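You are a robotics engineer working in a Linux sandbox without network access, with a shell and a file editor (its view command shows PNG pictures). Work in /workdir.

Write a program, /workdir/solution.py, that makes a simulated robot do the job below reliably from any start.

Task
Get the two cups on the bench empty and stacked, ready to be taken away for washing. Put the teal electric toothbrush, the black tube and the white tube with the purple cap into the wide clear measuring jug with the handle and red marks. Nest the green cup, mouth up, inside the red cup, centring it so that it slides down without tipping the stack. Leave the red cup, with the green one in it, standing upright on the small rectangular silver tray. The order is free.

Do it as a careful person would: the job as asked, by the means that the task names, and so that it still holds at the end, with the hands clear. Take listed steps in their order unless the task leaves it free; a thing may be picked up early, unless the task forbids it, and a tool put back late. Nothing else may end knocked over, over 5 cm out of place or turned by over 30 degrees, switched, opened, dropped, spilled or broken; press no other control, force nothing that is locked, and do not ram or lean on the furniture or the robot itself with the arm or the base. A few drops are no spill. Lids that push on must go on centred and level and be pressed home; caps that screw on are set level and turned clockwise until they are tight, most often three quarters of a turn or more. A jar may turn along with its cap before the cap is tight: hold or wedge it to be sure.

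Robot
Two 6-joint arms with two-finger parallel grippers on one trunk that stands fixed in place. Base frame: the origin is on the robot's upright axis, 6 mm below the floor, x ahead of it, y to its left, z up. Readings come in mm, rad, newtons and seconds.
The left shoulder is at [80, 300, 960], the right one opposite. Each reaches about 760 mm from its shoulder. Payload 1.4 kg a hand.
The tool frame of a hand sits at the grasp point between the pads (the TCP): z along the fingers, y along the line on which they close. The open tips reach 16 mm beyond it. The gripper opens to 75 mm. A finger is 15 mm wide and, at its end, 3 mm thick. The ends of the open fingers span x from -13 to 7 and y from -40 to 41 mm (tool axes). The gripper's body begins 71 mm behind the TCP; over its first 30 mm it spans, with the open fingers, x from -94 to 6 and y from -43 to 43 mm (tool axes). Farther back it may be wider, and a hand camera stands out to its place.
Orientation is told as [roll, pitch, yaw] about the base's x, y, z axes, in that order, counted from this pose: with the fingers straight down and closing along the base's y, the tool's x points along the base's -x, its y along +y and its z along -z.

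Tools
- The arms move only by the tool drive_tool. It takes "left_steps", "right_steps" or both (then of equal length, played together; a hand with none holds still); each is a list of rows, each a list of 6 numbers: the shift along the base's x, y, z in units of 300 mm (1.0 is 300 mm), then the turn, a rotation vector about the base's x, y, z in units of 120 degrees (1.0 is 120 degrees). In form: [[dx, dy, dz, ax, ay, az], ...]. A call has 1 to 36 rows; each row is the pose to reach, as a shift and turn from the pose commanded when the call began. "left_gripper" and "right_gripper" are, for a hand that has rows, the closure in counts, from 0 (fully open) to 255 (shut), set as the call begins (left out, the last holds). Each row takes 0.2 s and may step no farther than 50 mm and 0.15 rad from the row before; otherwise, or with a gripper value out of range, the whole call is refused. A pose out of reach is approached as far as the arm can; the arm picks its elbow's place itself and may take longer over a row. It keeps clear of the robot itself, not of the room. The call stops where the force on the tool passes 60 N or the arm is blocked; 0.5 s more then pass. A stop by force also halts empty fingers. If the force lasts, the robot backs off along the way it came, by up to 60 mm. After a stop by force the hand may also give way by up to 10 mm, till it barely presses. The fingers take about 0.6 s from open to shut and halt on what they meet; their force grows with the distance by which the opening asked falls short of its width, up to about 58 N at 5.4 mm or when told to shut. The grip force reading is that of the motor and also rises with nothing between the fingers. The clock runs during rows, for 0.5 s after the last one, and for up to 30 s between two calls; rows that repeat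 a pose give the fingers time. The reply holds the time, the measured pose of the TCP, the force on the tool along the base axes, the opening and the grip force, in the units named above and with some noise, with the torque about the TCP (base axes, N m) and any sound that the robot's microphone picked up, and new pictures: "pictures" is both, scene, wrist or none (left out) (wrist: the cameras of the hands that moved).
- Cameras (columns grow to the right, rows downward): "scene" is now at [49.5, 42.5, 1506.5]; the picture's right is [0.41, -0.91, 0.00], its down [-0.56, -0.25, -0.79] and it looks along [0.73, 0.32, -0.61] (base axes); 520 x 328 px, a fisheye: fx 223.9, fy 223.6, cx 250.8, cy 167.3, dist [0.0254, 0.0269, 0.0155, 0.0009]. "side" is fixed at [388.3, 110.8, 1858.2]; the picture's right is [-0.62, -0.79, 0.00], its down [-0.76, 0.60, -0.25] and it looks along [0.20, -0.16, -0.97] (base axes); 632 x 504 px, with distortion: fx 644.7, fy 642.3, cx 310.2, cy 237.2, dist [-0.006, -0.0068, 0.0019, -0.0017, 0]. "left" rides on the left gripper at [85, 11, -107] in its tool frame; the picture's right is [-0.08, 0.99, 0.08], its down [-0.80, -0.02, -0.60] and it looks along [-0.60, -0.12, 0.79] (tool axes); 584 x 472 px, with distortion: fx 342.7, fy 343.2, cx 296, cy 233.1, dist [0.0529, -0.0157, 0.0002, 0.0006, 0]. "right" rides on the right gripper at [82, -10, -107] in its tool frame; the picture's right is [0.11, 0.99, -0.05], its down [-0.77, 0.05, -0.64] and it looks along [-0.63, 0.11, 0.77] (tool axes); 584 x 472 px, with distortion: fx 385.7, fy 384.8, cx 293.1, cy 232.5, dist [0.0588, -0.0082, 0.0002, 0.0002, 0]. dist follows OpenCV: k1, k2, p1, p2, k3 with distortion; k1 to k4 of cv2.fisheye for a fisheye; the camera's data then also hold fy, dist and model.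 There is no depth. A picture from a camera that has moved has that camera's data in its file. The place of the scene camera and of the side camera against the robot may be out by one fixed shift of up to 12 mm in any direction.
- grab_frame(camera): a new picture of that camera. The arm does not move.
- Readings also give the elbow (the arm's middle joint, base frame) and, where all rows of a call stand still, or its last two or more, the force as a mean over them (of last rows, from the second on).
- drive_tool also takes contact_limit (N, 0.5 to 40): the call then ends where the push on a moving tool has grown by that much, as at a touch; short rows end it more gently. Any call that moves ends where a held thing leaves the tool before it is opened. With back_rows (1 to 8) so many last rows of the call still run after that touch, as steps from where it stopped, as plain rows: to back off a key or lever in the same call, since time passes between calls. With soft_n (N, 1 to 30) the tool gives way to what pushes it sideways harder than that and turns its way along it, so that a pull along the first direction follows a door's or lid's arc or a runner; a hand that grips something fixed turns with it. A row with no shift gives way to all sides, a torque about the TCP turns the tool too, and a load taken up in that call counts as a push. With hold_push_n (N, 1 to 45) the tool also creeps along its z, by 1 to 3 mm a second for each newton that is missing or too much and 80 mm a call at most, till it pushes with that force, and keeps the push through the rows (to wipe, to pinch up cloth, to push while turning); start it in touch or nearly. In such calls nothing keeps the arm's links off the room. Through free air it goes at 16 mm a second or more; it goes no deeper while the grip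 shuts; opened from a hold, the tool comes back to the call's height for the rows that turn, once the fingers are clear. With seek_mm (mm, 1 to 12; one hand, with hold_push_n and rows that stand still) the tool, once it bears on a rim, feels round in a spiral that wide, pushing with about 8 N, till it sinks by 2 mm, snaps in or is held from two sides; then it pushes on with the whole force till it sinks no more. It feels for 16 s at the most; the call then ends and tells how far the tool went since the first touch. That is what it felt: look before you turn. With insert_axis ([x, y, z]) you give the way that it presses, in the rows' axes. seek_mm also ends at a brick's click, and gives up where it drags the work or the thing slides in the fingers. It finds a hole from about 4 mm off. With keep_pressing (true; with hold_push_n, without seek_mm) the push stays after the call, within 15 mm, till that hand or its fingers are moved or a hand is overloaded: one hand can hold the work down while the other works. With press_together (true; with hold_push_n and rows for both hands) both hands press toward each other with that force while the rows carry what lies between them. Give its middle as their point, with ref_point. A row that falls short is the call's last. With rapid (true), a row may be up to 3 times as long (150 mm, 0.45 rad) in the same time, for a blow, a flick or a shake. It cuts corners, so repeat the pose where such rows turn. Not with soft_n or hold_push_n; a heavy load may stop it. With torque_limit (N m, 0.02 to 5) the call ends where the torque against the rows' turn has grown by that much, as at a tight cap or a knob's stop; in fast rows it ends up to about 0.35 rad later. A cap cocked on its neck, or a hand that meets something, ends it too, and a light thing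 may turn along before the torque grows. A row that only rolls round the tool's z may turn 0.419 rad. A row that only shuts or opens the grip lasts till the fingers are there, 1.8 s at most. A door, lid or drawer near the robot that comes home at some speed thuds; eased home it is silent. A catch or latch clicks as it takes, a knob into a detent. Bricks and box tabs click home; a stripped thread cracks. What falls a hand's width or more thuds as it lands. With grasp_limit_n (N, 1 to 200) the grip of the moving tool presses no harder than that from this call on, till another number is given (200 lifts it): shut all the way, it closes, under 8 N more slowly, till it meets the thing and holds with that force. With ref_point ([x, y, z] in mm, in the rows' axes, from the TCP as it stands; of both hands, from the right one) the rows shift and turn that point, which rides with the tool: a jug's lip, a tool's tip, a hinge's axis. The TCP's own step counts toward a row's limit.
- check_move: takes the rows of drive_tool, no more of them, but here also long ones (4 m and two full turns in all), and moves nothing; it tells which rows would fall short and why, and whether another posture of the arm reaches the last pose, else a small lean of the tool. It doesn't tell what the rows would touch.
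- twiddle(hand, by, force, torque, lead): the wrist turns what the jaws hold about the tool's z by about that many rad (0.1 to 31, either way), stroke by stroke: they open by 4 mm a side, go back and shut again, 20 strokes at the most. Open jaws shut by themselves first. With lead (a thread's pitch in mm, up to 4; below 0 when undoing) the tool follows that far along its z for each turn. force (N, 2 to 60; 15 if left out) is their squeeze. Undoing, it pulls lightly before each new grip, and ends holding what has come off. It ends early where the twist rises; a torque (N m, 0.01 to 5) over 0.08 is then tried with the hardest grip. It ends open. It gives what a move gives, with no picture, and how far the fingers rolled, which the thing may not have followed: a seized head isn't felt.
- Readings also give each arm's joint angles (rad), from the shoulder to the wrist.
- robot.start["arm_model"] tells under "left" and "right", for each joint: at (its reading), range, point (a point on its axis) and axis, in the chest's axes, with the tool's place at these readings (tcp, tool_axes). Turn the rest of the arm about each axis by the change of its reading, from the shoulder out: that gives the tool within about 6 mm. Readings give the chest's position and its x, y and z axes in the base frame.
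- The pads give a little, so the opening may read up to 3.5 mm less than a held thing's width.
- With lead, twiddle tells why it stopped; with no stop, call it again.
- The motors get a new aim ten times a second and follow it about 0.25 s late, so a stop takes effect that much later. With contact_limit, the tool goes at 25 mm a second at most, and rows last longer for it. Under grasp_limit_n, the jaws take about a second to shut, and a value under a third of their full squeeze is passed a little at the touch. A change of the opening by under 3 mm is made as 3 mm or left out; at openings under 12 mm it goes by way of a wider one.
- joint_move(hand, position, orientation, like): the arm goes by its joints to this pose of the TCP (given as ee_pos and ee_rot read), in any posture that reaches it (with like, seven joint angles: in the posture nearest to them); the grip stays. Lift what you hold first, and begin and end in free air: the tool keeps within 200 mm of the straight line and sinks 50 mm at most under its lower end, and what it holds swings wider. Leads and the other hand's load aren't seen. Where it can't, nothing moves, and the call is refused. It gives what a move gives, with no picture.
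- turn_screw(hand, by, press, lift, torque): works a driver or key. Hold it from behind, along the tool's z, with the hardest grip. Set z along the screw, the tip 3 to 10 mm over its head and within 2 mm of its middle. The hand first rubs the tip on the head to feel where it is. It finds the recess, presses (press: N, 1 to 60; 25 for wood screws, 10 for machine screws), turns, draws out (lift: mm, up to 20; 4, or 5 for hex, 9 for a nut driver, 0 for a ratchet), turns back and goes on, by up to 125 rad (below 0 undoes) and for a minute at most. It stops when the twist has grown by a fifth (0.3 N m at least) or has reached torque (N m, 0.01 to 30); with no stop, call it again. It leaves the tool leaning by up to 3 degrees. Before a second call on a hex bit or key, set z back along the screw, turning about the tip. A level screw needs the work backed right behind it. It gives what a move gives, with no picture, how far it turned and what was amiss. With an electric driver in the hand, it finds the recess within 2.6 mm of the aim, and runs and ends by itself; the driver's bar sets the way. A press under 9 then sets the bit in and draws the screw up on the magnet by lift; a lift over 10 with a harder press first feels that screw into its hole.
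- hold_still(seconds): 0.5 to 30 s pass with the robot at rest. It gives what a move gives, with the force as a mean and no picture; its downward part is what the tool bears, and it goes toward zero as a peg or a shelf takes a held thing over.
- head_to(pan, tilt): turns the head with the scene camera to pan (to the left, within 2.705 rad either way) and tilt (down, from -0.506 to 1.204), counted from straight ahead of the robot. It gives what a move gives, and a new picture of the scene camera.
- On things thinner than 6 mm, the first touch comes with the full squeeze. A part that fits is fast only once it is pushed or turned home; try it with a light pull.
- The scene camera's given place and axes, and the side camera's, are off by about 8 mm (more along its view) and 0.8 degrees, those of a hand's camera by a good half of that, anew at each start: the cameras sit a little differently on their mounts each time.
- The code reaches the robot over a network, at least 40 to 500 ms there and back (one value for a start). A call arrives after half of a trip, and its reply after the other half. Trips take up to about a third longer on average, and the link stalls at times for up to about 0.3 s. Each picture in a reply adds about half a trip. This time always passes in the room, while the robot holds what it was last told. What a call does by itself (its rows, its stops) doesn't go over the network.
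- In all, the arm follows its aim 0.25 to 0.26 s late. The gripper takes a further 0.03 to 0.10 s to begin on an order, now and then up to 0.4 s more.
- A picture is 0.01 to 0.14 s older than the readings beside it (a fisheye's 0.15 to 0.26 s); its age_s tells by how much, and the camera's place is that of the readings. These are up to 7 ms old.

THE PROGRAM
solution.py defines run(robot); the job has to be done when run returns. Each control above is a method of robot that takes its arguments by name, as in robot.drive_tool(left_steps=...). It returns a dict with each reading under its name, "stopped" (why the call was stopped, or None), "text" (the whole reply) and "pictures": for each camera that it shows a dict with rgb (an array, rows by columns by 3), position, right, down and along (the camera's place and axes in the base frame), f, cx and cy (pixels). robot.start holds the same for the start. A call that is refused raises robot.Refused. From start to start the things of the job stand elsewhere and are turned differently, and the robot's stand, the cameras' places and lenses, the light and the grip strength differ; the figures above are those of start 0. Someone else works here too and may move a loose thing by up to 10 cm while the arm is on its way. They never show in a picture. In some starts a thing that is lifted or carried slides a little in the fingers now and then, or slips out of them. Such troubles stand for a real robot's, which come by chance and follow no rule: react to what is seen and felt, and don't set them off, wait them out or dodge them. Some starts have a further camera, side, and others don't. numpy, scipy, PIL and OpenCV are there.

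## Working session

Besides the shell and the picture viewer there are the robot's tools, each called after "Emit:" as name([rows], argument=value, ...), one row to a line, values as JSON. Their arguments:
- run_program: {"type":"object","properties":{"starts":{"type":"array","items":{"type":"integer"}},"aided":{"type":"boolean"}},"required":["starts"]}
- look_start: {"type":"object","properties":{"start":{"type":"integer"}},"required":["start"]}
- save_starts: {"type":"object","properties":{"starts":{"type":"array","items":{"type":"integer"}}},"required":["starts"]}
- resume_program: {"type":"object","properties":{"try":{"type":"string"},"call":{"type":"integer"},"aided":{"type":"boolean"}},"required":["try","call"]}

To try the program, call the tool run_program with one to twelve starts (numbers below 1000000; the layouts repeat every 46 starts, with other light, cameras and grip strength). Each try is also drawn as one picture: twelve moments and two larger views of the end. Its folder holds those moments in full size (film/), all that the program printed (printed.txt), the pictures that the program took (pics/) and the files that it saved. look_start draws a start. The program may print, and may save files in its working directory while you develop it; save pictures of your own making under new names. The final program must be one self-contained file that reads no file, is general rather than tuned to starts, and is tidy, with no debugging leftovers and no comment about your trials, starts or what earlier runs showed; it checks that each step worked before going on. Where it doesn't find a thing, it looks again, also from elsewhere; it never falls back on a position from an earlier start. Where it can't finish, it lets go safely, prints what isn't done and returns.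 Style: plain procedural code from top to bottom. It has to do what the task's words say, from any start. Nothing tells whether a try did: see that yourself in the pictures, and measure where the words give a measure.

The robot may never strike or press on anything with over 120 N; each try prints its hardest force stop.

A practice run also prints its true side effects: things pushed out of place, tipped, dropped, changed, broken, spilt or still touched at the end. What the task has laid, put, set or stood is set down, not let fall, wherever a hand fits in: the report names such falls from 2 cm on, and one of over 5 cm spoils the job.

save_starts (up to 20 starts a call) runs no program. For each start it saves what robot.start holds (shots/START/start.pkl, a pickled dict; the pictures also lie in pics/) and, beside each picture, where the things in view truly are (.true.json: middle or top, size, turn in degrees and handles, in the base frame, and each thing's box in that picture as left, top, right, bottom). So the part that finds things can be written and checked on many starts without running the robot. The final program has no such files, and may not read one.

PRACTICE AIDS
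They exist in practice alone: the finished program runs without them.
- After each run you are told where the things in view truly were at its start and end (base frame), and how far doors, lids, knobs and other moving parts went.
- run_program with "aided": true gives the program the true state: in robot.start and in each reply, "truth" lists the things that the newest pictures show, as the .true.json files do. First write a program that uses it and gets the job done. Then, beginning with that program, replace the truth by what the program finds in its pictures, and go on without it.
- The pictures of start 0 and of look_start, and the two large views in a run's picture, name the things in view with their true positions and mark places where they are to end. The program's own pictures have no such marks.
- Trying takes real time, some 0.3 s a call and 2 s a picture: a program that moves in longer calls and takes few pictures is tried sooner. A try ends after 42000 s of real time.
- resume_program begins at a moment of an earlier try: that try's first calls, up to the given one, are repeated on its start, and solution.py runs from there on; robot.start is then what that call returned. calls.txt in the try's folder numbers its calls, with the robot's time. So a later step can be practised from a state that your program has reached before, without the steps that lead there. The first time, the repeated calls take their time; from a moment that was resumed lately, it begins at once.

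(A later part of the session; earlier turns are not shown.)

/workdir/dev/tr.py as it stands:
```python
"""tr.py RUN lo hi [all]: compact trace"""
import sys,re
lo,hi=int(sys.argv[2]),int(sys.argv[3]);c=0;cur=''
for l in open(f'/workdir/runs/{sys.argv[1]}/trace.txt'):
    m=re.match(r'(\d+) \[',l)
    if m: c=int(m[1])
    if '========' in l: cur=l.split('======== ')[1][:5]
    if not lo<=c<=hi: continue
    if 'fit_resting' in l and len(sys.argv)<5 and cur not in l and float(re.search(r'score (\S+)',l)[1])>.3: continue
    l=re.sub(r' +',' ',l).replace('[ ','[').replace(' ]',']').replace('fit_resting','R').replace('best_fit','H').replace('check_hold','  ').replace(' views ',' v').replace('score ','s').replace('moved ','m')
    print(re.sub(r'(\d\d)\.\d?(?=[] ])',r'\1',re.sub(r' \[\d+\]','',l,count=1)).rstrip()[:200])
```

Emit:
run_program(starts=[64,72,73,74,75,76,77,78,79,80,81,116], aided=true)

```text
start 64: the program ran to its end; ended at 1042 s after 418 calls; force stops 0; side effects: none; picture: runs/037_start64/film.png
truly, at the start (base frame, mm): electric toothbrush middle [564.0, 96.0, 932.0], turned 101.0 degrees; measuring jug middle [589.0, -158.0, 896.0], turned 151.0 degrees; face wash tube middle [689.0, 105.0, 924.0], turned 108.0 degrees; hair gel tube middle [581.0, 12.0, 886.0], turned -39.0 degrees; rinse mug middle [564.0, 96.0, 866.0], turned 101.0 degrees; red cup middle [689.0, 105.0, 871.0], turned 108.0 degrees; jewellery tray middle [670.0, 246.0, 832.0], turned -122.0 degrees; gold bangle middle [620.0, 431.0, 829.0], turned 90.0 degrees; toothbrush head middle [572.0, 98.0, 1029.0], turned to 0.0 degrees (shut 0.0, open 360.0); silver locket middle [621.0, 510.0, 830.0], turned 90.0 degrees; polish drawer middle [636.0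, 428.0, 702.0], slid to 0.0 (shut 0.0, open 240.0); wide middle drawer middle [634.0, -75.0, 720.0], slid to 0.0 (shut 0.0, open 240.0); roller drawer middle [606.0, -577.0, 702.0], slid to 27.8 (shut 0.0, open 240.0); lipstick cap middle [785.0, -195.0, 875.0], turned -90.0 degrees; lipstick middle [785.0, -195.0, 857.0], turned -90.0 degrees; lip pencil middle [577.0, 317.0, 520.0], turned -90.0 degrees
truly, at the end (base frame, mm): electric toothbrush middle [634.0, -245.0, 931.0], turned 85.0 degrees; measuring jug middle [629.0, -216.0, 896.0], turned 150.0 degrees; face wash tube middle [622.0, -211.0, 923.0], turned 60.0 degrees; hair gel tube middle [659.0, -219.0, 890.0], turned -83.0 degrees; rinse mug middle [669.0, 244.0, 875.0], turned 143.0 degrees; red cup middle [669.0, 244.0, 875.0], turned 138.0 degrees; jewellery tray middle [671.0, 246.0, 832.0], turned -122.0 degrees; toothbrush head middle [642.0, -245.0, 1028.0], turned to 0.0 degrees (shut 0.0, open 360.0); gold bangle middle [620.0, 431.0, 829.0], turned 90.0 degrees; silver locket middle [621.0, 510.0, 830.0], turned 90.0 degrees
truly, parts that move: toothbrush head turns from 0 (shut) to 360 (open) degrees: 0 at the start, 0 to 0 on the way, 0 at the end; polish drawer slides from 0 (shut) to 240 (open) mm: 0 at the start, 0 to 0 on the way, 0 at the end; wide middle drawer slides from 0 (shut) to 240 (open) mm: 0 at the start, 0 to 0 on the way, 0 at the end; roller drawer slides from 0 (shut) to 240 (open) mm: 27.8 at the start, 27.8 to 27.8 on the way, 27.8 at the end; toothbrush button slides from 0 (shut) to 3 (open) mm: -0 at the start, -0 to -0 on the way, -0 at the end; hair dryer switch turns from 0 (shut) to 50 (open) degrees: -0 at the start, -0 to -0 on the way, -0 at the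 end; roller heater switch turns from 0 (shut) to 50 (open) degrees: -0 at the start, -0 to -0 on the way, -0 at the end; wax heat dial turns from 0 (shut) to 140 (open) degrees: 0 at the start, 0 to 0 on the way, 0 at the end
Trouble: not seen where expected: jug @62
Done.

start 72: the program ran to its end; ended at 847 s after 333 calls; force stops 0; side effects: none; picture: runs/037_start72/film.png
truly, at the start (base frame, mm): electric toothbrush middle [531.0, 117.0, 919.0], turned 96.0 degrees; measuring jug middle [686.0, -149.0, 883.0], turned 91.0 degrees; face wash tube middle [676.0, 65.0, 910.0], turned 104.0 degrees; hair gel tube middle [503.0, -31.0, 873.0], turned -130.0 degrees; rinse mug middle [531.0, 117.0, 853.0], turned 96.0 degrees; red cup middle [676.0, 65.0, 858.0], turned 104.0 degrees; jewellery tray middle [620.0, 230.0, 818.0], turned -75.0 degrees; gold bangle middle [570.0, 450.0, 815.0], turned 94.0 degrees; toothbrush head middle [539.0, 118.0, 1015.0], turned to 0.0 degrees (shut 0.0, open 360.0); polish drawer middle [553.0, 446.0, 689.0], slid to 32.6 (shut 0.0, open 240.0); silver locket middle [564.0, 529.0, 816.0], turned 94.0 degrees; hair roller middle [611.0, -494.0, 682.0], turned -80.0 degrees; wide middle drawer middle [589.0, -55.0, 707.0], slid to 35.2 (shut 0.0, open 240.0); hair roller middle [607.0, -544.0, 682.0], turned -86.0 degrees; red nail tips middle [775.0, -283.0, 824.0], turned -112.0 degrees; water beaker middle [769.0, 408.0, 875.0], turned 94.0 degrees
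truly, at the end (base frame, mm): electric toothbrush middle [666.0, -148.0, 918.0], turned 64.0 degrees; measuring jug middle [686.0, -150.0, 883.0], turned 91.0 degrees; face wash tube middle [672.0, -187.0, 909.0], turned 150.0 degrees; hair gel tube middle [704.0, -159.0, 877.0], turned -85.0 degrees; rinse mug middle [622.0, 230.0, 862.0], turned 114.0 degrees; red cup middle [621.0, 229.0, 862.0], turned 150.0 degrees; jewellery tray middle [620.0, 230.0, 818.0], turned -75.0 degrees; toothbrush head middle [673.0, -152.0, 1014.0], turned to 0.0 degrees (shut 0.0, open 360.0); gold bangle middle [570.0, 450.0, 815.0], turned 94.0 degrees; toothbrush button middle [682.0, -156.0, 909.0], slid to -0.0 (shut 0.0, open 3.0); silver locket middle [564.0, 529.0, 816.0], turned 94.0 degrees
truly, parts that move: toothbrush head turns from 0 (shut) to 360 (open) degrees: 0 at the start, 0 to 0 on the way, 0 at the end; polish drawer slides from 0 (shut) to 240 (open) mm: 32.6 at the start, 32.6 to 32.6 on the way, 32.6 at the end; wide middle drawer slides from 0 (shut) to 240 (open) mm: 35.2 at the start, 35.2 to 35.2 on the way, 35.2 at the end; roller drawer slides from 0 (shut) to 240 (open) mm: 41.9 at the start, 41.9 to 41.9 on the way, 41.9 at the end; toothbrush button slides from 0 (shut) to 3 (open) mm: -0 at the start, -0 to -0 on the way, -0 at the end; hair dryer switch turns from 0 (shut) to 50 (open) degrees: -0 at the start, -0 to -0 on the way, -0 at the end; wax heat dial turns from 0 (shut) to 140 (open) degrees: 0 at the start, 0 to 0 on the way, 0 at the end; roller heater switch turns from 0 (shut) to 50 (open) degrees: -0 at the start, -0 to -0 on the way, -0 at the end
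Done.

start 73: the program ran to its end; ended at 1032 s after 392 calls; force stops 0; side effects: none; picture: runs/037_start73/film.png
truly, at the start (base frame, mm): electric toothbrush middle [554.0, 77.0, 937.0], turned 108.0 degrees; measuring jug middle [674.0, -99.0, 901.0], turned 113.0 degrees; face wash tube middle [696.0, 69.0, 929.0], turned 80.0 degrees; hair gel tube middle [537.0, -88.0, 891.0], turned 61.0 degrees; rinse mug middle [554.0, 77.0, 871.0], turned 108.0 degrees; red cup middle [696.0, 69.0, 876.0], turned 80.0 degrees; jewellery tray middle [538.0, 265.0, 837.0], turned -11.0 degrees; gold bangle middle [598.0, 426.0, 834.0], turned 94.0 degrees; silver locket middle [592.0, 505.0, 835.0], turned 94.0 degrees; polish drawer middle [613.0, 424.0, 707.0], slid to 0.0 (shut 0.0, open 240.0); toothbrush head middle [561.0, 80.0, 1034.0], turned to 0.0 degrees (shut 0.0, open 360.0); wide middle drawer middle [648.0, -77.0, 725.0], slid to 0.0 (shut 0.0, open 240.0); water beaker middle [795.0, 400.0, 894.0], turned 94.0 degrees; brush drawer middle [613.0, 424.0, 557.0], slid to 0.0 (shut 0.0, open 240.0); roller drawer middle [651.0, -581.0, 707.0], slid to 33.2 (shut 0.0, open 240.0); lipstick cap middle [807.0, -186.0, 880.0], turned -86.0 degrees
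truly, at the end (base frame, mm): electric toothbrush middle [659.0, -100.0, 936.0], turned 64.0 degrees; measuring jug middle [674.0, -99.0, 901.0], turned 113.0 degrees; face wash tube middle [679.0, -139.0, 928.0], turned 12.0 degrees; hair gel tube middle [699.0, -102.0, 895.0], turned 109.0 degrees; rinse mug middle [549.0, 263.0, 880.0], turned 142.0 degrees; red cup middle [549.0, 263.0, 880.0], turned 68.0 degrees; jewellery tray middle [543.0, 262.0, 837.0], turned -11.0 degrees; toothbrush head middle [666.0, -103.0, 1033.0], turned to -0.0 degrees (shut 0.0, open 360.0); gold bangle middle [598.0, 426.0, 834.0], turned 94.0 degrees; toothbrush button middle [676.0, -108.0, 928.0], slid to -0.0 (shut 0.0, open 3.0); silver locket middle [592.0, 505.0, 835.0], turned 94.0 degrees
truly, parts that move: polish drawer slides from 0 (shut) to 240 (open) mm: 0 at the start, 0 to 0 on the way, 0 at the end; toothbrush head turns from 0 (shut) to 360 (open) degrees: 0 at the start, 0 to 0 on the way, -0 at the end; wide middle drawer slides from 0 (shut) to 240 (open) mm: 0 at the start, 0 to 0 on the way, 0 at the end; brush drawer slides from 0 (shut) to 240 (open) mm: 0 at the start, 0 to 0 on the way, 0 at the end; roller drawer slides from 0 (shut) to 240 (open) mm: 33.2 at the start, 33.2 to 33.2 on the way, 33.2 at the end; toothbrush button slides from 0 (shut) to 3 (open) mm: -0 at the start, -0 to -0 on the way, -0 at the end; hair dryer switch turns from 0 (shut) to 50 (open) degrees: -0 at the start, -0 to -0 on the way, -0 at the end; wax heat dial turns from 0 (shut) to 140 (open) degrees: 0 at the start, 0 to 0 on the way, 0 at the end
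Done.

start 74: the program ran to its end; ended at 1052 s after 354 calls; force stops 0; side effects: hair gel tube broken; picture: runs/037_start74/film.png
truly, at the start (base frame, mm): electric toothbrush middle [562.0, -22.0, 934.0], turned 105.0 degrees; measuring jug middle [618.0, -298.0, 898.0], turned -81.0 degrees; face wash tube middle [715.0, -74.0, 925.0], turned 82.0 degrees; hair gel tube middle [527.0, -172.0, 888.0], turned 129.0 degrees; rinse mug middle [562.0, -23.0, 868.0], turned 105.0 degrees; red cup middle [715.0, -74.0, 873.0], turned 82.0 degrees; jewellery tray middle [601.0, 209.0, 833.0], turned 118.0 degrees; gold bangle middle [612.0, 360.0, 830.0], turned 88.0 degrees; silver locket middle [615.0, 440.0, 831.0], turned 88.0 degrees; polish drawer middle [627.0, 357.0, 703.0], slid to 0.0 (shut 0.0, open 240.0); wide middle drawer middle [606.0, -145.0, 722.0], slid to 0.0 (shut 0.0, open 240.0); lipstick cap middle [727.0, -206.0, 877.0], turned -117.0 degrees; lipstick middle [727.0, -206.0, 859.0], turned -117.0 degrees; red nail tips middle [739.0, -385.0, 839.0], turned -139.0 degrees; toothbrush head middle [569.0, -21.0, 1030.0], turned to 0.0 degrees (shut 0.0, open 360.0); brush drawer middle [627.0, 357.0, 553.0], slid to 0.0 (shut 0.0, open 240.0)
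truly, at the end (base frame, mm): electric toothbrush middle [612.0, -309.0, 933.0], turned 132.0 degrees; measuring jug middle [618.0, -298.0, 898.0], turned -81.0 degrees; face wash tube middle [597.0, -267.0, 924.0], turned 48.0 degrees; hair gel tube middle [636.0, -280.0, 892.0], turned 104.0 degrees; rinse mug middle [603.0, 201.0, 877.0], turned 134.0 degrees; red cup middle [603.0, 201.0, 877.0], turned 97.0 degrees; jewellery tray middle [601.0, 209.0, 833.0], turned 118.0 degrees; toothbrush head middle [617.0, -304.0, 1029.0], turned to -0.0 degrees (shut 0.0, open 360.0); toothbrush button middle [625.0, -297.0, 924.0], slid to -0.0 (shut 0.0, open 3.0); gold bangle middle [612.0, 360.0, 830.0], turned 88.0 degrees; silver locket middle [615.0, 440.0, 831.0], turned 88.0 degrees; lipstick cap middle [727.0, -206.0, 877.0], turned -117.0 degrees; lipstick middle [727.0, -206.0, 859.0], turned -117.0 degrees
truly, parts that move: polish drawer slides from 0 (shut) to 240 (open) mm: 0 at the start, 0 to 0 on the way, 0 at the end; wide middle drawer slides from 0 (shut) to 240 (open) mm: 0 at the start, 0 to 0 on the way, 0 at the end; toothbrush head turns from 0 (shut) to 360 (open) degrees: 0 at the start, 0 to 0 on the way, -0 at the end; brush drawer slides from 0 (shut) to 240 (open) mm: 0 at the start, 0 to 0 on the way, 0 at the end; toothbrush button slides from 0 (shut) to 3 (open) mm: -0 at the start, -0 to -0 on the way, -0 at the end; wax heat dial turns from 0 (shut) to 140 (open) degrees: 0 at the start, 0 to 0 on the way, 0 at the end; hair dryer switch turns from 0 (shut) to 50 (open) degrees: -0 at the start, -0 to -0 on the way, -0 at the end; roller heater switch turns from 0 (shut) to 50 (open) degrees: -0 at the start, -0 to -0 on the way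, -0 at the end
Trouble: not seen where expected: red cup @210
Done.

start 75: the program ran to its end; ended at 943 s after 340 calls; force stops 0; side effects: hair gel tube broken; picture: runs/037_start75/film.png
truly, at the start (base frame, mm): electric toothbrush middle [504.0, 133.0, 936.0], turned 105.0 degrees; measuring jug middle [637.0, -161.0, 900.0], turned 105.0 degrees; face wash tube middle [649.0, 92.0, 927.0], turned 96.0 degrees; hair gel tube middle [485.0, 64.0, 890.0], turned 120.0 degrees; rinse mug middle [504.0, 133.0, 870.0], turned 105.0 degrees; red cup middle [649.0, 92.0, 875.0], turned 96.0 degrees; jewellery tray middle [490.0, 296.0, 835.0], turned 77.0 degrees; toothbrush button middle [521.0, 137.0, 927.0], slid to -0.0 (shut 0.0, open 3.0); toothbrush head middle [511.0, 135.0, 1032.0], turned to 0.0 degrees (shut 0.0, open 360.0); gold bangle middle [575.0, 468.0, 832.0], turned 92.0 degrees; polish drawer middle [551.0, 464.0, 705.0], slid to 39.2 (shut 0.0, open 240.0); silver locket middle [573.0, 547.0, 833.0], turned 92.0 degrees; roller drawer middle [624.0, -539.0, 705.0], slid to 0.0 (shut 0.0, open 240.0); wide middle drawer middle [607.0, -37.0, 724.0], slid to 0.0 (shut 0.0, open 240.0); lipstick cap middle [761.0, -152.0, 878.0], turned -88.0 degrees; water beaker middle [772.0, 427.0, 892.0], turned 92.0 degrees
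truly, at the end (base frame, mm): electric toothbrush middle [632.0, -197.0, 935.0], turned 87.0 degrees; measuring jug middle [637.0, -161.0, 900.0], turned 105.0 degrees; face wash tube middle [621.0, -161.0, 926.0], turned 53.0 degrees; hair gel tube middle [658.0, -171.0, 894.0], turned 103.0 degrees; rinse mug middle [492.0, 300.0, 879.0], turned 136.0 degrees; red cup middle [491.0, 300.0, 879.0], turned 61.0 degrees; jewellery tray middle [490.0, 295.0, 835.0], turned 77.0 degrees; toothbrush head middle [639.0, -198.0, 1031.0], turned to 0.0 degrees (shut 0.0, open 360.0); toothbrush button middle [650.0, -198.0, 926.0], slid to -0.0 (shut 0.0, open 3.0); gold bangle middle [575.0, 468.0, 832.0], turned 92.0 degrees; silver locket middle [573.0, 547.0, 833.0], turned 92.0 degrees
truly, parts that move: toothbrush button slides from 0 (shut) to 3 (open) mm: -0 at the start, -0 to -0 on the way, -0 at the end; toothbrush head turns from 0 (shut) to 360 (open) degrees: 0 at the start, 0 to 0 on the way, 0 at the end; polish drawer slides from 0 (shut) to 240 (open) mm: 39.2 at the start, 39.2 to 39.2 on the way, 39.2 at the end; roller drawer slides from 0 (shut) to 240 (open) mm: 0 at the start, 0 to 0 on the way, 0 at the end; wide middle drawer slides from 0 (shut) to 240 (open) mm: 0 at the start, 0 to 0 on the way, 0 at the end; hair dryer switch turns from 0 (shut) to 50 (open) degrees: -0 at the start, -0 to -0 on the way, -0 at the end; wax heat dial turns from 0 (shut) to 140 (open) degrees: 0 at the start, 0 to 0 on the way, 0 at the end; brush drawer slides from 0 (shut) to 240 (open) mm: 0 at the start, 0 to 0 on the way, 0 at the end
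Trouble: not seen where expected: red cup, jug @205
Done.

start 76: the program ran to its end; ended at 963 s after 396 calls; force stops 0; side effects: none; picture: runs/037_start76/film.png
truly, at the start (base frame, mm): electric toothbrush middle [537.0, -13.0, 925.0], turned 78.0 degrees; measuring jug middle [633.0, -220.0, 889.0], turned 103.0 degrees; face wash tube middle [665.0, -57.0, 916.0], turned 100.0 degrees; hair gel tube middle [489.0, -137.0, 879.0], turned 171.0 degrees; rinse mug middle [537.0, -13.0, 859.0], turned 78.0 degrees; red cup middle [665.0, -57.0, 864.0], turned 100.0 degrees; jewellery tray middle [714.0, 120.0, 824.0], turned 71.0 degrees; gold bangle middle [641.0, 314.0, 821.0], turned 85.0 degrees; silver locket middle [648.0, 394.0, 822.0], turned 85.0 degrees; wide middle drawer middle [609.0, -190.0, 713.0], slid to 0.0 (shut 0.0, open 240.0); polish drawer middle [656.0, 310.0, 695.0], slid to 0.0 (shut 0.0, open 240.0); toothbrush head middle [544.0, -14.0, 1021.0], turned to 0.0 degrees (shut 0.0, open 360.0); lipstick cap middle [749.0, -323.0, 868.0], turned -95.0 degrees; lipstick middle [749.0, -323.0, 850.0], turned -95.0 degrees; red nail tips middle [767.0, -400.0, 830.0], turned -95.0 degrees; brush drawer middle [656.0, 310.0, 545.0], slid to 0.0 (shut 0.0, open 240.0)
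truly, at the end (base frame, mm): electric toothbrush middle [626.0, -254.0, 924.0], turned 48.0 degrees; measuring jug middle [633.0, -220.0, 889.0], turned 103.0 degrees; face wash tube middle [618.0, -216.0, 915.0], turned 49.0 degrees; hair gel tube middle [654.0, -232.0, 883.0], turned 97.0 degrees; rinse mug middle [716.0, 115.0, 868.0], turned 126.0 degrees; red cup middle [716.0, 114.0, 868.0], turned 127.0 degrees; jewellery tray middle [716.0, 120.0, 824.0], turned 71.0 degrees; toothbrush head middle [632.0, -259.0, 1020.0], turned to 0.0 degrees (shut 0.0, open 360.0); gold bangle middle [641.0, 314.0, 821.0], turned 85.0 degrees; silver locket middle [648.0, 394.0, 822.0], turned 85.0 degrees; lipstick cap middle [749.0, -323.0, 868.0], turned -95.0 degrees
truly, parts that move: wide middle drawer slides from 0 (shut) to 240 (open) mm: 0 at the start, 0 to 0 on the way, 0 at the end; polish drawer slides from 0 (shut) to 240 (open) mm: 0 at the start, 0 to 0 on the way, 0 at the end; toothbrush head turns from 0 (shut) to 360 (open) degrees: 0 at the start, 0 to 0 on the way, 0 at the end; brush drawer slides from 0 (shut) to 240 (open) mm: 0 at the start, 0 to 0 on the way, 0 at the end; toothbrush button slides from 0 (shut) to 3 (open) mm: -0 at the start, -0 to -0 on the way, -0 at the end; hair dryer switch turns from 0 (shut) to 50 (open) degrees: -0 at the start, -0 to -0 on the way, -0 at the end; wax heat dial turns from 0 (shut) to 140 (open) degrees: 0 at the start, 0 to 0 on the way, 0 at the end; cleaner start button slides from 0 (shut) to 3 (open) mm: -0 at the start, -0 to -0 on the way, -0 at the end
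Trouble: the red cup doesn't go in @289
Done.

start 77: the program ran to its end; ended at 1060 s after 369 calls; force stops 0; side effects: none; picture: runs/037_start77/film.png
truly, at the start (base frame, mm): electric toothbrush middle [550.0, -38.0, 927.0], turned 102.0 degrees; measuring jug middle [653.0, -226.0, 891.0], turned -91.0 degrees; face wash tube middle [686.0, -80.0, 918.0], turned 102.0 degrees; hair gel tube middle [532.0, -192.0, 881.0], turned -11.0 degrees; rinse mug middle [550.0, -38.0, 861.0], turned 102.0 degrees; red cup middle [686.0, -80.0, 866.0], turned 102.0 degrees; jewellery tray middle [575.0, 180.0, 826.0], turned -120.0 degrees; gold bangle middle [610.0, 370.0, 823.0], turned 89.0 degrees; silver locket middle [612.0, 450.0, 824.0], turned 89.0 degrees; polish drawer middle [585.0, 368.0, 697.0], slid to 40.8 (shut 0.0, open 240.0); wide middle drawer middle [617.0, -135.0, 715.0], slid to 0.0 (shut 0.0, open 240.0); nail polish middle [572.0, 482.0, 682.0], turned -90.0 degrees; toothbrush head middle [557.0, -36.0, 1023.0], turned to 0.0 degrees (shut 0.0, open 360.0); lipstick cap middle [743.0, -283.0, 870.0], turned -44.0 degrees; lipstick middle [743.0, -283.0, 852.0], turned -44.0 degrees; wax tin middle [778.0, -213.0, 851.0], turned -107.0 degrees
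truly, at the end (base frame, mm): electric toothbrush middle [633.0, -193.0, 926.0], turned 54.0 degrees; measuring jug middle [653.0, -226.0, 891.0], turned -91.0 degrees; face wash tube middle [633.0, -228.0, 917.0], turned 140.0 degrees; hair gel tube middle [663.0, -206.0, 885.0], turned -94.0 degrees; rinse mug middle [569.0, 163.0, 870.0], turned 132.0 degrees; red cup middle [569.0, 162.0, 870.0], turned 131.0 degrees; jewellery tray middle [576.0, 179.0, 826.0], turned -120.0 degrees; toothbrush head middle [639.0, -197.0, 1022.0], turned to -0.0 degrees (shut 0.0, open 360.0); gold bangle middle [610.0, 370.0, 823.0], turned 89.0 degrees; silver locket middle [612.0, 450.0, 824.0], turned 89.0 degrees; lipstick cap middle [743.0, -283.0, 870.0], turned -44.0 degrees
truly, parts that move: polish drawer slides from 0 (shut) to 240 (open) mm: 40.8 at the start, 40.8 to 40.8 on the way, 40.8 at the end; wide middle drawer slides from 0 (shut) to 240 (open) mm: 0 at the start, 0 to 0 on the way, 0 at the end; toothbrush head turns from 0 (shut) to 360 (open) degrees: 0 at the start, 0 to 0 on the way, -0 at the end; toothbrush button slides from 0 (shut) to 3 (open) mm: -0 at the start, -0 to -0 on the way, -0 at the end; wax heat dial turns from 0 (shut) to 140 (open) degrees: 0 at the start, 0 to 0 on the way, 0 at the end; hair dryer switch turns from 0 (shut) to 50 (open) degrees: -0 at the start, -0 to -0 on the way, -0 at the end; roller heater switch turns from 0 (shut) to 50 (open) degrees: -0 at the start, -0 to -0 on the way, -0 at the end
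Trouble: the black tube slipped out of the fingers @168
Done.

start 78: the program ran to its end; ended at 1010 s after 371 calls; force stops 0; side effects: none; picture: runs/037_start78/film.png
truly, at the start (base frame, mm): electric toothbrush middle [544.0, -17.0, 938.0], turned 101.0 degrees; measuring jug middle [622.0, -301.0, 902.0], turned -124.0 degrees; face wash tube middle [660.0, 6.0, 930.0], turned 117.0 degrees; hair gel tube middle [585.0, -133.0, 892.0], turned -94.0 degrees; rinse mug middle [544.0, -17.0, 872.0], turned 101.0 degrees; red cup middle [660.0, 6.0, 877.0], turned 117.0 degrees; jewellery tray middle [575.0, 164.0, 838.0], turned 168.0 degrees; gold bangle middle [559.0, 437.0, 835.0], turned 97.0 degrees; silver locket middle [550.0, 516.0, 836.0], turned 97.0 degrees; polish drawer middle [575.0, 436.0, 708.0], slid to 0.0 (shut 0.0, open 240.0); wide middle drawer middle [597.0, -67.0, 726.0], slid to 35.7 (shut 0.0, open 240.0); toothbrush head middle [551.0, -15.0, 1035.0], turned to 0.0 degrees (shut 0.0, open 360.0); hair roller middle [638.0, -505.0, 701.0], turned -78.0 degrees; water beaker middle [770.0, 319.0, 895.0], turned 97.0 degrees; lipstick cap middle [776.0, -203.0, 881.0], turned -141.0 degrees; lipstick middle [776.0, -203.0, 863.0], turned -141.0 degrees
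truly, at the end (base frame, mm): electric toothbrush middle [618.0, -270.0, 937.0], turned 94.0 degrees; measuring jug middle [622.0, -302.0, 902.0], turned -124.0 degrees; face wash tube middle [612.0, -309.0, 929.0], turned 136.0 degrees; hair gel tube middle [652.0, -291.0, 896.0], turned -97.0 degrees; rinse mug middle [588.0, 157.0, 881.0], turned 150.0 degrees; red cup middle [588.0, 157.0, 881.0], turned 115.0 degrees; jewellery tray middle [575.0, 164.0, 838.0], turned 168.0 degrees; toothbrush head middle [626.0, -270.0, 1034.0], turned to 0.0 degrees (shut 0.0, open 360.0); gold bangle middle [559.0, 437.0, 835.0], turned 97.0 degrees; silver locket middle [550.0, 516.0, 836.0], turned 97.0 degrees; water beaker middle [770.0, 319.0, 895.0], turned 97.0 degrees
truly, parts that move: polish drawer slides from 0 (shut) to 240 (open) mm: 0 at the start, 0 to 0 on the way, 0 at the end; wide middle drawer slides from 0 (shut) to 240 (open) mm: 35.7 at the start, 35.7 to 35.7 on the way, 35.7 at the end; toothbrush head turns from 0 (shut) to 360 (open) degrees: 0 at the start, 0 to 0 on the way, 0 at the end; roller drawer slides from 0 (shut) to 240 (open) mm: 41.6 at the start, 41.6 to 41.6 on the way, 41.6 at the end; toothbrush button slides from 0 (shut) to 3 (open) mm: -0 at the start, -0 to -0 on the way, -0 at the end; hair dryer switch turns from 0 (shut) to 50 (open) degrees: -0 at the start, -0 to -0 on the way, -0 at the end; wax heat dial turns from 0 (shut) to 140 (open) degrees: 0 at the start, 0 to 0 on the way, 0 at the end; roller heater switch turns from 0 (shut) to 50 (open) degrees: -0 at the start, -0 to -0 on the way, -0 at the end
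Done.

start 79: the program ran to its end; ended at 919 s after 327 calls; force stops 0; side effects: none; picture: runs/037_start79/film.png
truly, at the start (base frame, mm): electric toothbrush middle [540.0, -70.0, 929.0], turned 76.0 degrees; measuring jug middle [629.0, -269.0, 893.0], turned -97.0 degrees; face wash tube middle [687.0, -73.0, 920.0], turned 91.0 degrees; hair gel tube middle [539.0, -216.0, 883.0], turned -122.0 degrees; rinse mug middle [540.0, -70.0, 863.0], turned 76.0 degrees; red cup middle [687.0, -73.0, 868.0], turned 91.0 degrees; jewellery tray middle [530.0, 103.0, 828.0], turned -92.0 degrees; gold bangle middle [636.0, 330.0, 825.0], turned 83.0 degrees; silver locket middle [645.0, 409.0, 826.0], turned 83.0 degrees; wide middle drawer middle [591.0, -174.0, 717.0], slid to 0.0 (shut 0.0, open 240.0); polish drawer middle [620.0, 329.0, 699.0], slid to 31.2 (shut 0.0, open 240.0); toothbrush head middle [547.0, -72.0, 1025.0], turned to 0.0 degrees (shut 0.0, open 360.0); red nail tips middle [698.0, -384.0, 834.0], turned -127.0 degrees; lipstick cap middle [722.0, -281.0, 872.0], turned -100.0 degrees; lipstick middle [722.0, -281.0, 854.0], turned -100.0 degrees; plum nail tips middle [726.0, -527.0, 834.0], turned -97.0 degrees
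truly, at the end (base frame, mm): electric toothbrush middle [625.0, -278.0, 928.0], turned 36.0 degrees; measuring jug middle [629.0, -269.0, 893.0], turned -97.0 degrees; face wash tube middle [607.0, -248.0, 919.0], turned 64.0 degrees; hair gel tube middle [648.0, -251.0, 887.0], turned -89.0 degrees; rinse mug middle [528.0, 106.0, 872.0], turned 79.0 degrees; red cup middle [528.0, 106.0, 872.0], turned 116.0 degrees; jewellery tray middle [531.0, 103.0, 828.0], turned -92.0 degrees; toothbrush head middle [630.0, -284.0, 1024.0], turned to 0.0 degrees (shut 0.0, open 360.0); toothbrush button middle [636.0, -292.0, 919.0], slid to -0.0 (shut 0.0, open 3.0); gold bangle middle [636.0, 330.0, 825.0], turned 83.0 degrees; silver locket middle [645.0, 409.0, 826.0], turned 83.0 degrees; lipstick cap middle [722.0, -281.0, 872.0], turned -100.0 degrees; lipstick middle [722.0, -281.0, 854.0], turned -100.0 degrees; red nail tips middle [698.0, -384.0, 834.0], turned -127.0 degrees; wide middle drawer middle [591.0, -174.0, 717.0], slid to 0.0 (shut 0.0, open 240.0)
truly, parts that move: wide middle drawer slides from 0 (shut) to 240 (open) mm: 0 at the start, 0 to 0 on the way, 0 at the end; polish drawer slides from 0 (shut) to 240 (open) mm: 31.2 at the start, 31.2 to 31.2 on the way, 31.2 at the end; toothbrush head turns from 0 (shut) to 360 (open) degrees: 0 at the start, 0 to 0 on the way, 0 at the end; roller drawer slides from 0 (shut) to 240 (open) mm: 42.6 at the start, 42.6 to 42.6 on the way, 42.6 at the end; toothbrush button slides from 0 (shut) to 3 (open) mm: -0 at the start, -0 to -0 on the way, -0 at the end; hair dryer switch turns from 0 (shut) to 50 (open) degrees: -0 at the start, -0 to -0 on the way, -0 at the end; wax heat dial turns from 0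 (shut) to 140 (open) degrees: 0 at the start, 0 to 0 on the way, 0 at the end; roller heater switch turns from 0 (shut) to 50 (open) degrees: -0 at the start, -0 to -0 on the way, -0 at the end
Done.

start 80: the program ran to its end; ended at 988 s after 388 calls; force stops 0; side effects: none; picture: runs/037_start80/film.png
truly, at the start (base frame, mm): electric toothbrush middle [561.0, -96.0, 925.0], turned 88.0 degrees; measuring jug middle [637.0, -390.0, 889.0], turned 3.0 degrees; face wash tube middle [699.0, -81.0, 916.0], turned 75.0 degrees; hair gel tube middle [616.0, -240.0, 879.0], turned -141.0 degrees; rinse mug middle [561.0, -96.0, 859.0], turned 88.0 degrees; red cup middle [699.0, -81.0, 864.0], turned 75.0 degrees; jewellery tray middle [694.0, 171.0, 824.0], turned -69.0 degrees; nail polish cap middle [507.0, 292.0, 714.0], turned -84.0 degrees; gold bangle middle [596.0, 390.0, 821.0], turned 94.0 degrees; nail polish cap middle [499.0, 413.0, 714.0], turned -86.0 degrees; nail polish cap middle [547.0, 327.0, 714.0], turned -78.0 degrees; nail polish cap middle [551.0, 287.0, 714.0], turned -81.0 degrees; nail polish cap middle [543.0, 413.0, 714.0], turned -88.0 degrees; nail polish cap middle [497.0, 458.0, 714.0], turned -99.0 degrees; nail polish middle [551.0, 287.0, 680.0], turned -81.0 degrees; nail polish middle [547.0, 327.0, 680.0], turned -78.0 degrees
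truly, at the end (base frame, mm): electric toothbrush middle [629.0, -369.0, 924.0], turned 91.0 degrees; measuring jug middle [637.0, -390.0, 889.0], turned 3.0 degrees; face wash tube middle [599.0, -404.0, 915.0], turned 96.0 degrees; hair gel tube middle [645.0, -399.0, 883.0], turned -119.0 degrees; rinse mug middle [692.0, 181.0, 868.0], turned 108.0 degrees; red cup middle [691.0, 181.0, 868.0], turned 73.0 degrees; jewellery tray middle [695.0, 171.0, 824.0], turned -69.0 degrees; toothbrush head middle [636.0, -369.0, 1020.0], turned to 0.0 degrees (shut 0.0, open 360.0); gold bangle middle [596.0, 390.0, 821.0], turned 94.0 degrees; silver locket middle [591.0, 470.0, 822.0], turned 94.0 degrees; nail polish cap middle [496.0, 374.0, 714.0], turned -73.0 degrees
truly, parts that move: toothbrush head turns from 0 (shut) to 360 (open) degrees: 0 at the start, 0 to 0 on the way, 0 at the end; wide middle drawer slides from 0 (shut) to 240 (open) mm: 32.6 at the start, 32.6 to 32.6 on the way, 32.6 at the end; polish drawer slides from 0 (shut) to 240 (open) mm: 47.8 at the start, 47.8 to 47.8 on the way, 47.8 at the end; extractor timer turns from 0 (shut) to 180 (open) degrees: 0 at the start, 0 to 0 on the way, 0 at the end; toothbrush button slides from 0 (shut) to 3 (open) mm: -0 at the start, -0 to -0 on the way, -0 at the end; hair dryer switch turns from 0 (shut) to 50 (open) degrees: -0 at the start, -0 to -0 on the way, -0 at the end; curling wand switch turns from 0 (shut) to 50 (open) degrees: -0 at the start, -0 to -0 on the way, -0 at the end; roller drawer slides from 0 (shut) to 240 (open) mm: 0 at the start, 0 to 0 on the way, 0 at the end
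Done.

start 81: the program ran to its end; ended at 1266 s after 510 calls; force stops 0; side effects: none; picture: runs/037_start81/film.png
truly, at the start (base frame, mm): electric toothbrush middle [547.0, -86.0, 935.0], turned 105.0 degrees; measuring jug middle [583.0, -395.0, 899.0], turned -147.0 degrees; face wash tube middle [662.0, -123.0, 927.0], turned 85.0 degrees; hair gel tube middle [593.0, -219.0, 889.0], turned 5.0 degrees; rinse mug middle [547.0, -86.0, 869.0], turned 105.0 degrees; red cup middle [662.0, -123.0, 874.0], turned 85.0 degrees; jewellery tray middle [602.0, 132.0, 835.0], turned 84.0 degrees; gold bangle middle [631.0, 350.0, 832.0], turned 86.0 degrees; silver locket middle [636.0, 430.0, 833.0], turned 86.0 degrees; wide middle drawer middle [575.0, -153.0, 723.0], slid to 38.7 (shut 0.0, open 240.0); toothbrush head middle [554.0, -84.0, 1032.0], turned to 0.0 degrees (shut 0.0, open 360.0); lipstick cap middle [701.0, -269.0, 878.0], turned -63.0 degrees; lipstick middle [701.0, -269.0, 860.0], turned -63.0 degrees; polish drawer middle [646.0, 346.0, 705.0], slid to 0.0 (shut 0.0, open 240.0); brush drawer middle [603.0, 349.0, 555.0], slid to 43.8 (shut 0.0, open 240.0); eye pencil middle [569.0, 285.0, 523.0], turned -96.0 degrees
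truly, at the end (base frame, mm): electric toothbrush middle [585.0, -408.0, 934.0], turned 46.0 degrees; measuring jug middle [583.0, -395.0, 899.0], turned -147.0 degrees; face wash tube middle [588.0, -373.0, 926.0], turned 36.0 degrees; hair gel tube middle [620.0, -392.0, 893.0], turned -104.0 degrees; rinse mug middle [621.0, 108.0, 878.0], turned 131.0 degrees; red cup middle [621.0, 108.0, 878.0], turned 95.0 degrees; jewellery tray middle [618.0, 136.0, 835.0], turned 88.0 degrees; toothbrush head middle [591.0, -413.0, 1031.0], turned to -0.0 degrees (shut 0.0, open 360.0); gold bangle middle [631.0, 350.0, 832.0], turned 86.0 degrees; silver locket middle [636.0, 430.0, 833.0], turned 86.0 degrees; lipstick cap middle [701.0, -269.0, 878.0], turned -63.0 degrees; lipstick middle [701.0, -269.0, 860.0], turned -63.0 degrees
truly, parts that move: wide middle drawer slides from 0 (shut) to 240 (open) mm: 38.7 at the start, 38.7 to 38.7 on the way, 38.7 at the end; toothbrush head turns from 0 (shut) to 360 (open) degrees: 0 at the start, 0 to 0 on the way, -0 at the end; polish drawer slides from 0 (shut) to 240 (open) mm: 0 at the start, 0 to 0 on the way, 0 at the end; brush drawer slides from 0 (shut) to 240 (open) mm: 43.8 at the start, 43.8 to 43.8 on the way, 43.8 at the end; roller drawer slides from 0 (shut) to 240 (open) mm: 31.7 at the start, 31.7 to 31.7 on the way, 31.7 at the end; toothbrush button slides from 0 (shut) to 3 (open) mm: -0 at the start, -0 to -0 on the way, -0 at the end; hair dryer switch turns from 0 (shut) to 50 (open) degrees: -0 at the start, -0 to -0 on the way, -0 at the end; wax heat dial turns from 0 (shut) to 140 (open) degrees: 0 at the start, 0 to 0 on the way, 0 at the end
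Trouble: the red cup doesn't go in @307
Trouble: the red cup doesn't go in @336
Done.

start 116: the program ran to its end; ended at 997 s after 349 calls; force stops 0; side effects: none; picture: runs/037_start116/film.png
truly, at the start (base frame, mm): electric toothbrush middle [518.0, -48.0, 926.0], turned 88.0 degrees; measuring jug middle [603.0, -367.0, 890.0], turned -47.0 degrees; face wash tube middle [653.0, -80.0, 917.0], turned 90.0 degrees; hair gel tube middle [514.0, -131.0, 880.0], turned 3.0 degrees; rinse mug middle [518.0, -48.0, 860.0], turned 88.0 degrees; red cup middle [653.0, -80.0, 865.0], turned 90.0 degrees; jewellery tray middle [532.0, 108.0, 825.0], turned -17.0 degrees; gold bangle middle [590.0, 340.0, 822.0], turned 89.0 degrees; silver locket middle [591.0, 420.0, 823.0], turned 89.0 degrees; polish drawer middle [605.0, 337.0, 695.0], slid to 0.0 (shut 0.0, open 240.0); wide middle drawer middle [594.0, -166.0, 714.0], slid to 0.0 (shut 0.0, open 240.0); toothbrush head middle [526.0, -48.0, 1022.0], turned to 0.0 degrees (shut 0.0, open 360.0); lipstick cap middle [707.0, -339.0, 869.0], turned -76.0 degrees; red nail tips middle [766.0, -364.0, 831.0], turned -91.0 degrees; wax tin middle [772.0, -232.0, 850.0], turned -75.0 degrees; water beaker middle [783.0, 252.0, 882.0], turned 89.0 degrees
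truly, at the end (base frame, mm): electric toothbrush middle [581.0, -377.0, 925.0], turned 107.0 degrees; measuring jug middle [603.0, -368.0, 890.0], turned -46.0 degrees; face wash tube middle [575.0, -341.0, 916.0], turned 41.0 degrees; hair gel tube middle [609.0, -357.0, 884.0], turned -76.0 degrees; rinse mug middle [534.0, 111.0, 869.0], turned 99.0 degrees; red cup middle [535.0, 110.0, 869.0], turned 100.0 degrees; jewellery tray middle [532.0, 108.0, 825.0], turned -17.0 degrees; toothbrush head middle [588.0, -374.0, 1021.0], turned to 0.0 degrees (shut 0.0, open 360.0); gold bangle middle [590.0, 340.0, 822.0], turned 89.0 degrees; silver locket middle [591.0, 420.0, 823.0], turned 89.0 degrees; lipstick cap middle [707.0, -339.0, 869.0], turned -76.0 degrees; lipstick middle [707.0, -339.0, 851.0], turned -76.0 degrees
truly, parts that move: polish drawer slides from 0 (shut) to 240 (open) mm: 0 at the start, 0 to 0 on the way, 0 at the end; wide middle drawer slides from 0 (shut) to 240 (open) mm: 0 at the start, 0 to 0 on the way, 0 at the end; toothbrush head turns from 0 (shut) to 360 (open) degrees: 0 at the start, 0 to 0 on the way, 0 at the end; toothbrush button slides from 0 (shut) to 3 (open) mm: -0 at the start, -0 to -0 on the way, -0 at the end; hair dryer switch turns from 0 (shut) to 50 (open) degrees: -0 at the start, -0 to -0 on the way, -0 at the end; wax heat dial turns from 0 (shut) to 140 (open) degrees: 0 at the start, 0 to 0 on the way, 0 at the end; roller heater switch turns from 0 (shut) to 50 (open) degrees: -0 at the start, -0 to -0 on the way, -0 at the end; cleaner start button slides from 0 (shut) to 3 (open) mm: -0 at the start, -0 to -0 on the way, -0 at the end
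Trouble: not seen where expected: green cup @254
Done.
```

```bash
cd /workdir && cat dev/edge.py; for s in 74 75; do echo == $s; python3 dev/tr.py 037_start$s 40 105 all | grep -v " R \(jug\|tray\|black\|tooth\|red\|green\)" | cut -c1-150; done
```

```text
"""edge.py: yaw change of tubes on closing, by grip"""
import pickle,glob,numpy as np,sys
from scipy.spatial.transform import Rotation
for p in sorted(sum((glob.glob(f'/workdir/runs/{a}*/log.pkl') for a in sys.argv[1:]),[])):
    L=pickle.load(open(p,'rb'));T={};H=[]
    for i,(m,kw,r) in enumerate(L):
        T={**T,**{t['name']:t for t in r.get('truth') or []}};H.append(T)
    o=[]
    for i,(m,kw,r) in enumerate(L):
        for h in('left','right'):
            if kw.get(h+'_gripper')==255 and kw['grasp_limit_n'] in(15,20) and r[h+'_finger_gap']>35:
                n={15:'hair gel tube',20:'face wash tube'}[kw['grasp_limit_n']]
                y=Rotation.from_euler('xyz',L[i-1][2].get(h+'_ee_rot',r[h+'_ee_rot'])).as_matrix()[:,1];a=np.degrees(np.arctan2(y[1],y[0]))
                o.append(f"{n[:4]} d{(H[i-1][n]['yaw']-a+90)%180-90:.0f} turn{H[i][n]['yaw']-H[i-1][n]['yaw']:.0f} g{r[h+'_finger_gap']:.0f}>{L[i+1][2][h+'_finger_gap']:.0f}")
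    print(p.split('/')[3][:3],p.split('/')[3][9:],' | '.join(o))
== 74
54 calibrate 2512
54 H red c [715 -75 866] tilt 0.0 err [0. -1.8 -6.4] ttilt 0 s0.54 m44 v20
54 R white [525 -170 886] tilt 0.0 err [-1.7 1.5 -2.] ttilt 0 dyaw 0 s0.69 m5.0 v20
54 survey bench 819 gauge [-0.9 -0.2 -4.2]
54 plan_move ======== white tube right cost 8.7 width 47 [525 -170 940] h39 p40 stop None
55 set_fingers right 69 -> 69 F 0.1
57 R white [525 -171 886] tilt 0.0 err [-0.1 0.8 2.2] ttilt 0 dyaw -1 s0.59 m1.1 v1
62 R white [525 -170 886] tilt 0.0 err [-0.5 1.4 2.8] ttilt 0 dyaw -1 s0.60 m0.7 v3
66 R white [525 -171 887] tilt 0.0 err [-0.4 1.1 3.5] ttilt 0 dyaw -1 s0.47 m0.8 v2
69 set_fingers right 0 -> 34 F 11.0
71 settle right miss [2. -0.1 1.8] [-0. -0.6 0.1] lead [0. -0.4 -0.2 -1. -0. 0.1] F [-1.1, -0.8, 0.1]
73 H white [530 -168 919] tilt 1.8 err [2.3 4.5 9.4] ttilt 0 dyaw -14 s0.46 m6.1 v2
73    False gap 32 hold [-1.6 -0.9 117] h-90 p40
82 H white [612 -275 1049] tilt 19 err [-1.7 5. 3.5] ttilt 18 dyaw -7 s0.42 m11 v3
82    False gap 31 hold [-1.6 -0.9 117] h-90 p40
87 H white [619 -279 1044] tilt 16 err [3.4 3. 7.7] ttilt 18 dyaw 11 s0.47 m4.6 v2
87    False gap 31 hold [-1.6 -0.9 117] h-90 p40
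90 H white [626 -280 996] tilt 9.7 err [3.3 2.1 9.9] ttilt 11 dyaw 14 s0.52 m6.3 v2
90    False gap 31 hold [-1.6 -0.9 117] h-90 p40
94 H white [642 -279 893] tilt 2.4 err [7. 2. -6.6] ttilt 1 dyaw 4 s0.37 m14 v2
94    False gap 31 hold [-1.6 -0.9 117] h-90 p40
96 set_fingers right 40 -> 40 F 0.0
99 R white [639 -278 890] tilt 0.0 err [4. 2. 2.8] ttilt 0 dyaw 3 s0.71 m3.8 v2
99 came_along False 0.22
102 R white [639 -278 890] tilt 0.0 err [4. 2.2 2.9] ttilt 0 dyaw 3 s0.73 m3.8 v2
102 plan_move ======== toothbrush right cost 2.6 width 8 [560 -22 990] h0 p85 stop None
103 set_fingers right 30 -> 29 F 0.0
== 75
54 calibrate 2166
54 H red c [648 91 872] tilt 0.0 err [-0.8 -1. -2.8] ttilt 0 s0.50 m44 v20
54 R white [484 63 888] tilt 0.0 err [-0.8 -0.1 -1.1] ttilt 0 dyaw 0 s0.71 m1.8 v20
54 survey bench 824 gauge [-1.1 -0.5 -1.9]
54 plan_move ======== white tube right cost 9.7 width 47 [484 63 942] h30 p50 stop None
55 set_fingers right 69 -> 69 F 0.1
63 R white [484 63 888] tilt 0.0 err [1. -0.1 0.5] ttilt 0 dyaw 1 s0.61 m0.9 v3
66 R white [485 62 888] tilt 0.0 err [1.1 -0.7 0.6] ttilt 0 dyaw 2 s0.46 m0.6 v2
69 set_fingers right 0 -> 34 F 10.1
71 settle right miss [-0.1 1.1 2.6] [0.2 -0.1 0.2] lead [0. -0.4 -0.3 -0.9 0.1 0.] F [-1.7, -1.8, -0.9]
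73 H white [486 67 935] tilt 2.2 err [1.9 3.6 16] ttilt 0 dyaw -12 s0.49 m16 v2
73    False gap 34 hold [0.9 -0.3 117] h-90 p50
81 H white [648 -166 1057] tilt 17 err [2.3 0.2 4.3] ttilt 17 dyaw 3 s0.42 m5.5 v3
81    True gap 34 hold [0.9 3.9 113] h-91 p50
87 H white [646 -170 1043] tilt 16 err [5. 1.4 6.5] ttilt 17 dyaw 10 s0.36 m2.8 v2
87    False gap 34 hold [0.9 3.9 113] h-91 p50
88 glide right miss [-0.8 0.3 7.1] [0.2 -0.9 0.1] lead [0. -0.5 -0.1 -0.9 0. 0.] F [-5.3, -1.1, -2.2]
92 H white [654 -168 993] tilt 10 err [5.9 1.4 4.5] ttilt 10 dyaw 7 s0.41 m3.0 v2
92    False gap 34 hold [0.9 3.9 113] h-91 p50
96 H white [668 -165 912] tilt 1.1 err [8.4 1.1 3.9] ttilt 1 dyaw 10 s0.29 m6.3 v2
96    False gap 34 hold [0.9 3.9 113] h-91 p50
98 set_fingers right 43 -> 43 F 0.1
101 R white [662 -170 891] tilt 0.0 err [5.4 1.1 -0.7] ttilt 0 dyaw 1 s0.67 m4.2 v2
101 came_along False 0.16
104 R white [662 -170 891] tilt 0.0 err [5.5 1. -0.6] ttilt 0 dyaw 1 s0.62 m4.2 v2
104 plan_move ======== toothbrush right cost 2.7 width 8 [503 132 993] h40 p85 stop None
105 set_fingers right 30 -> 29 F 0.2
```

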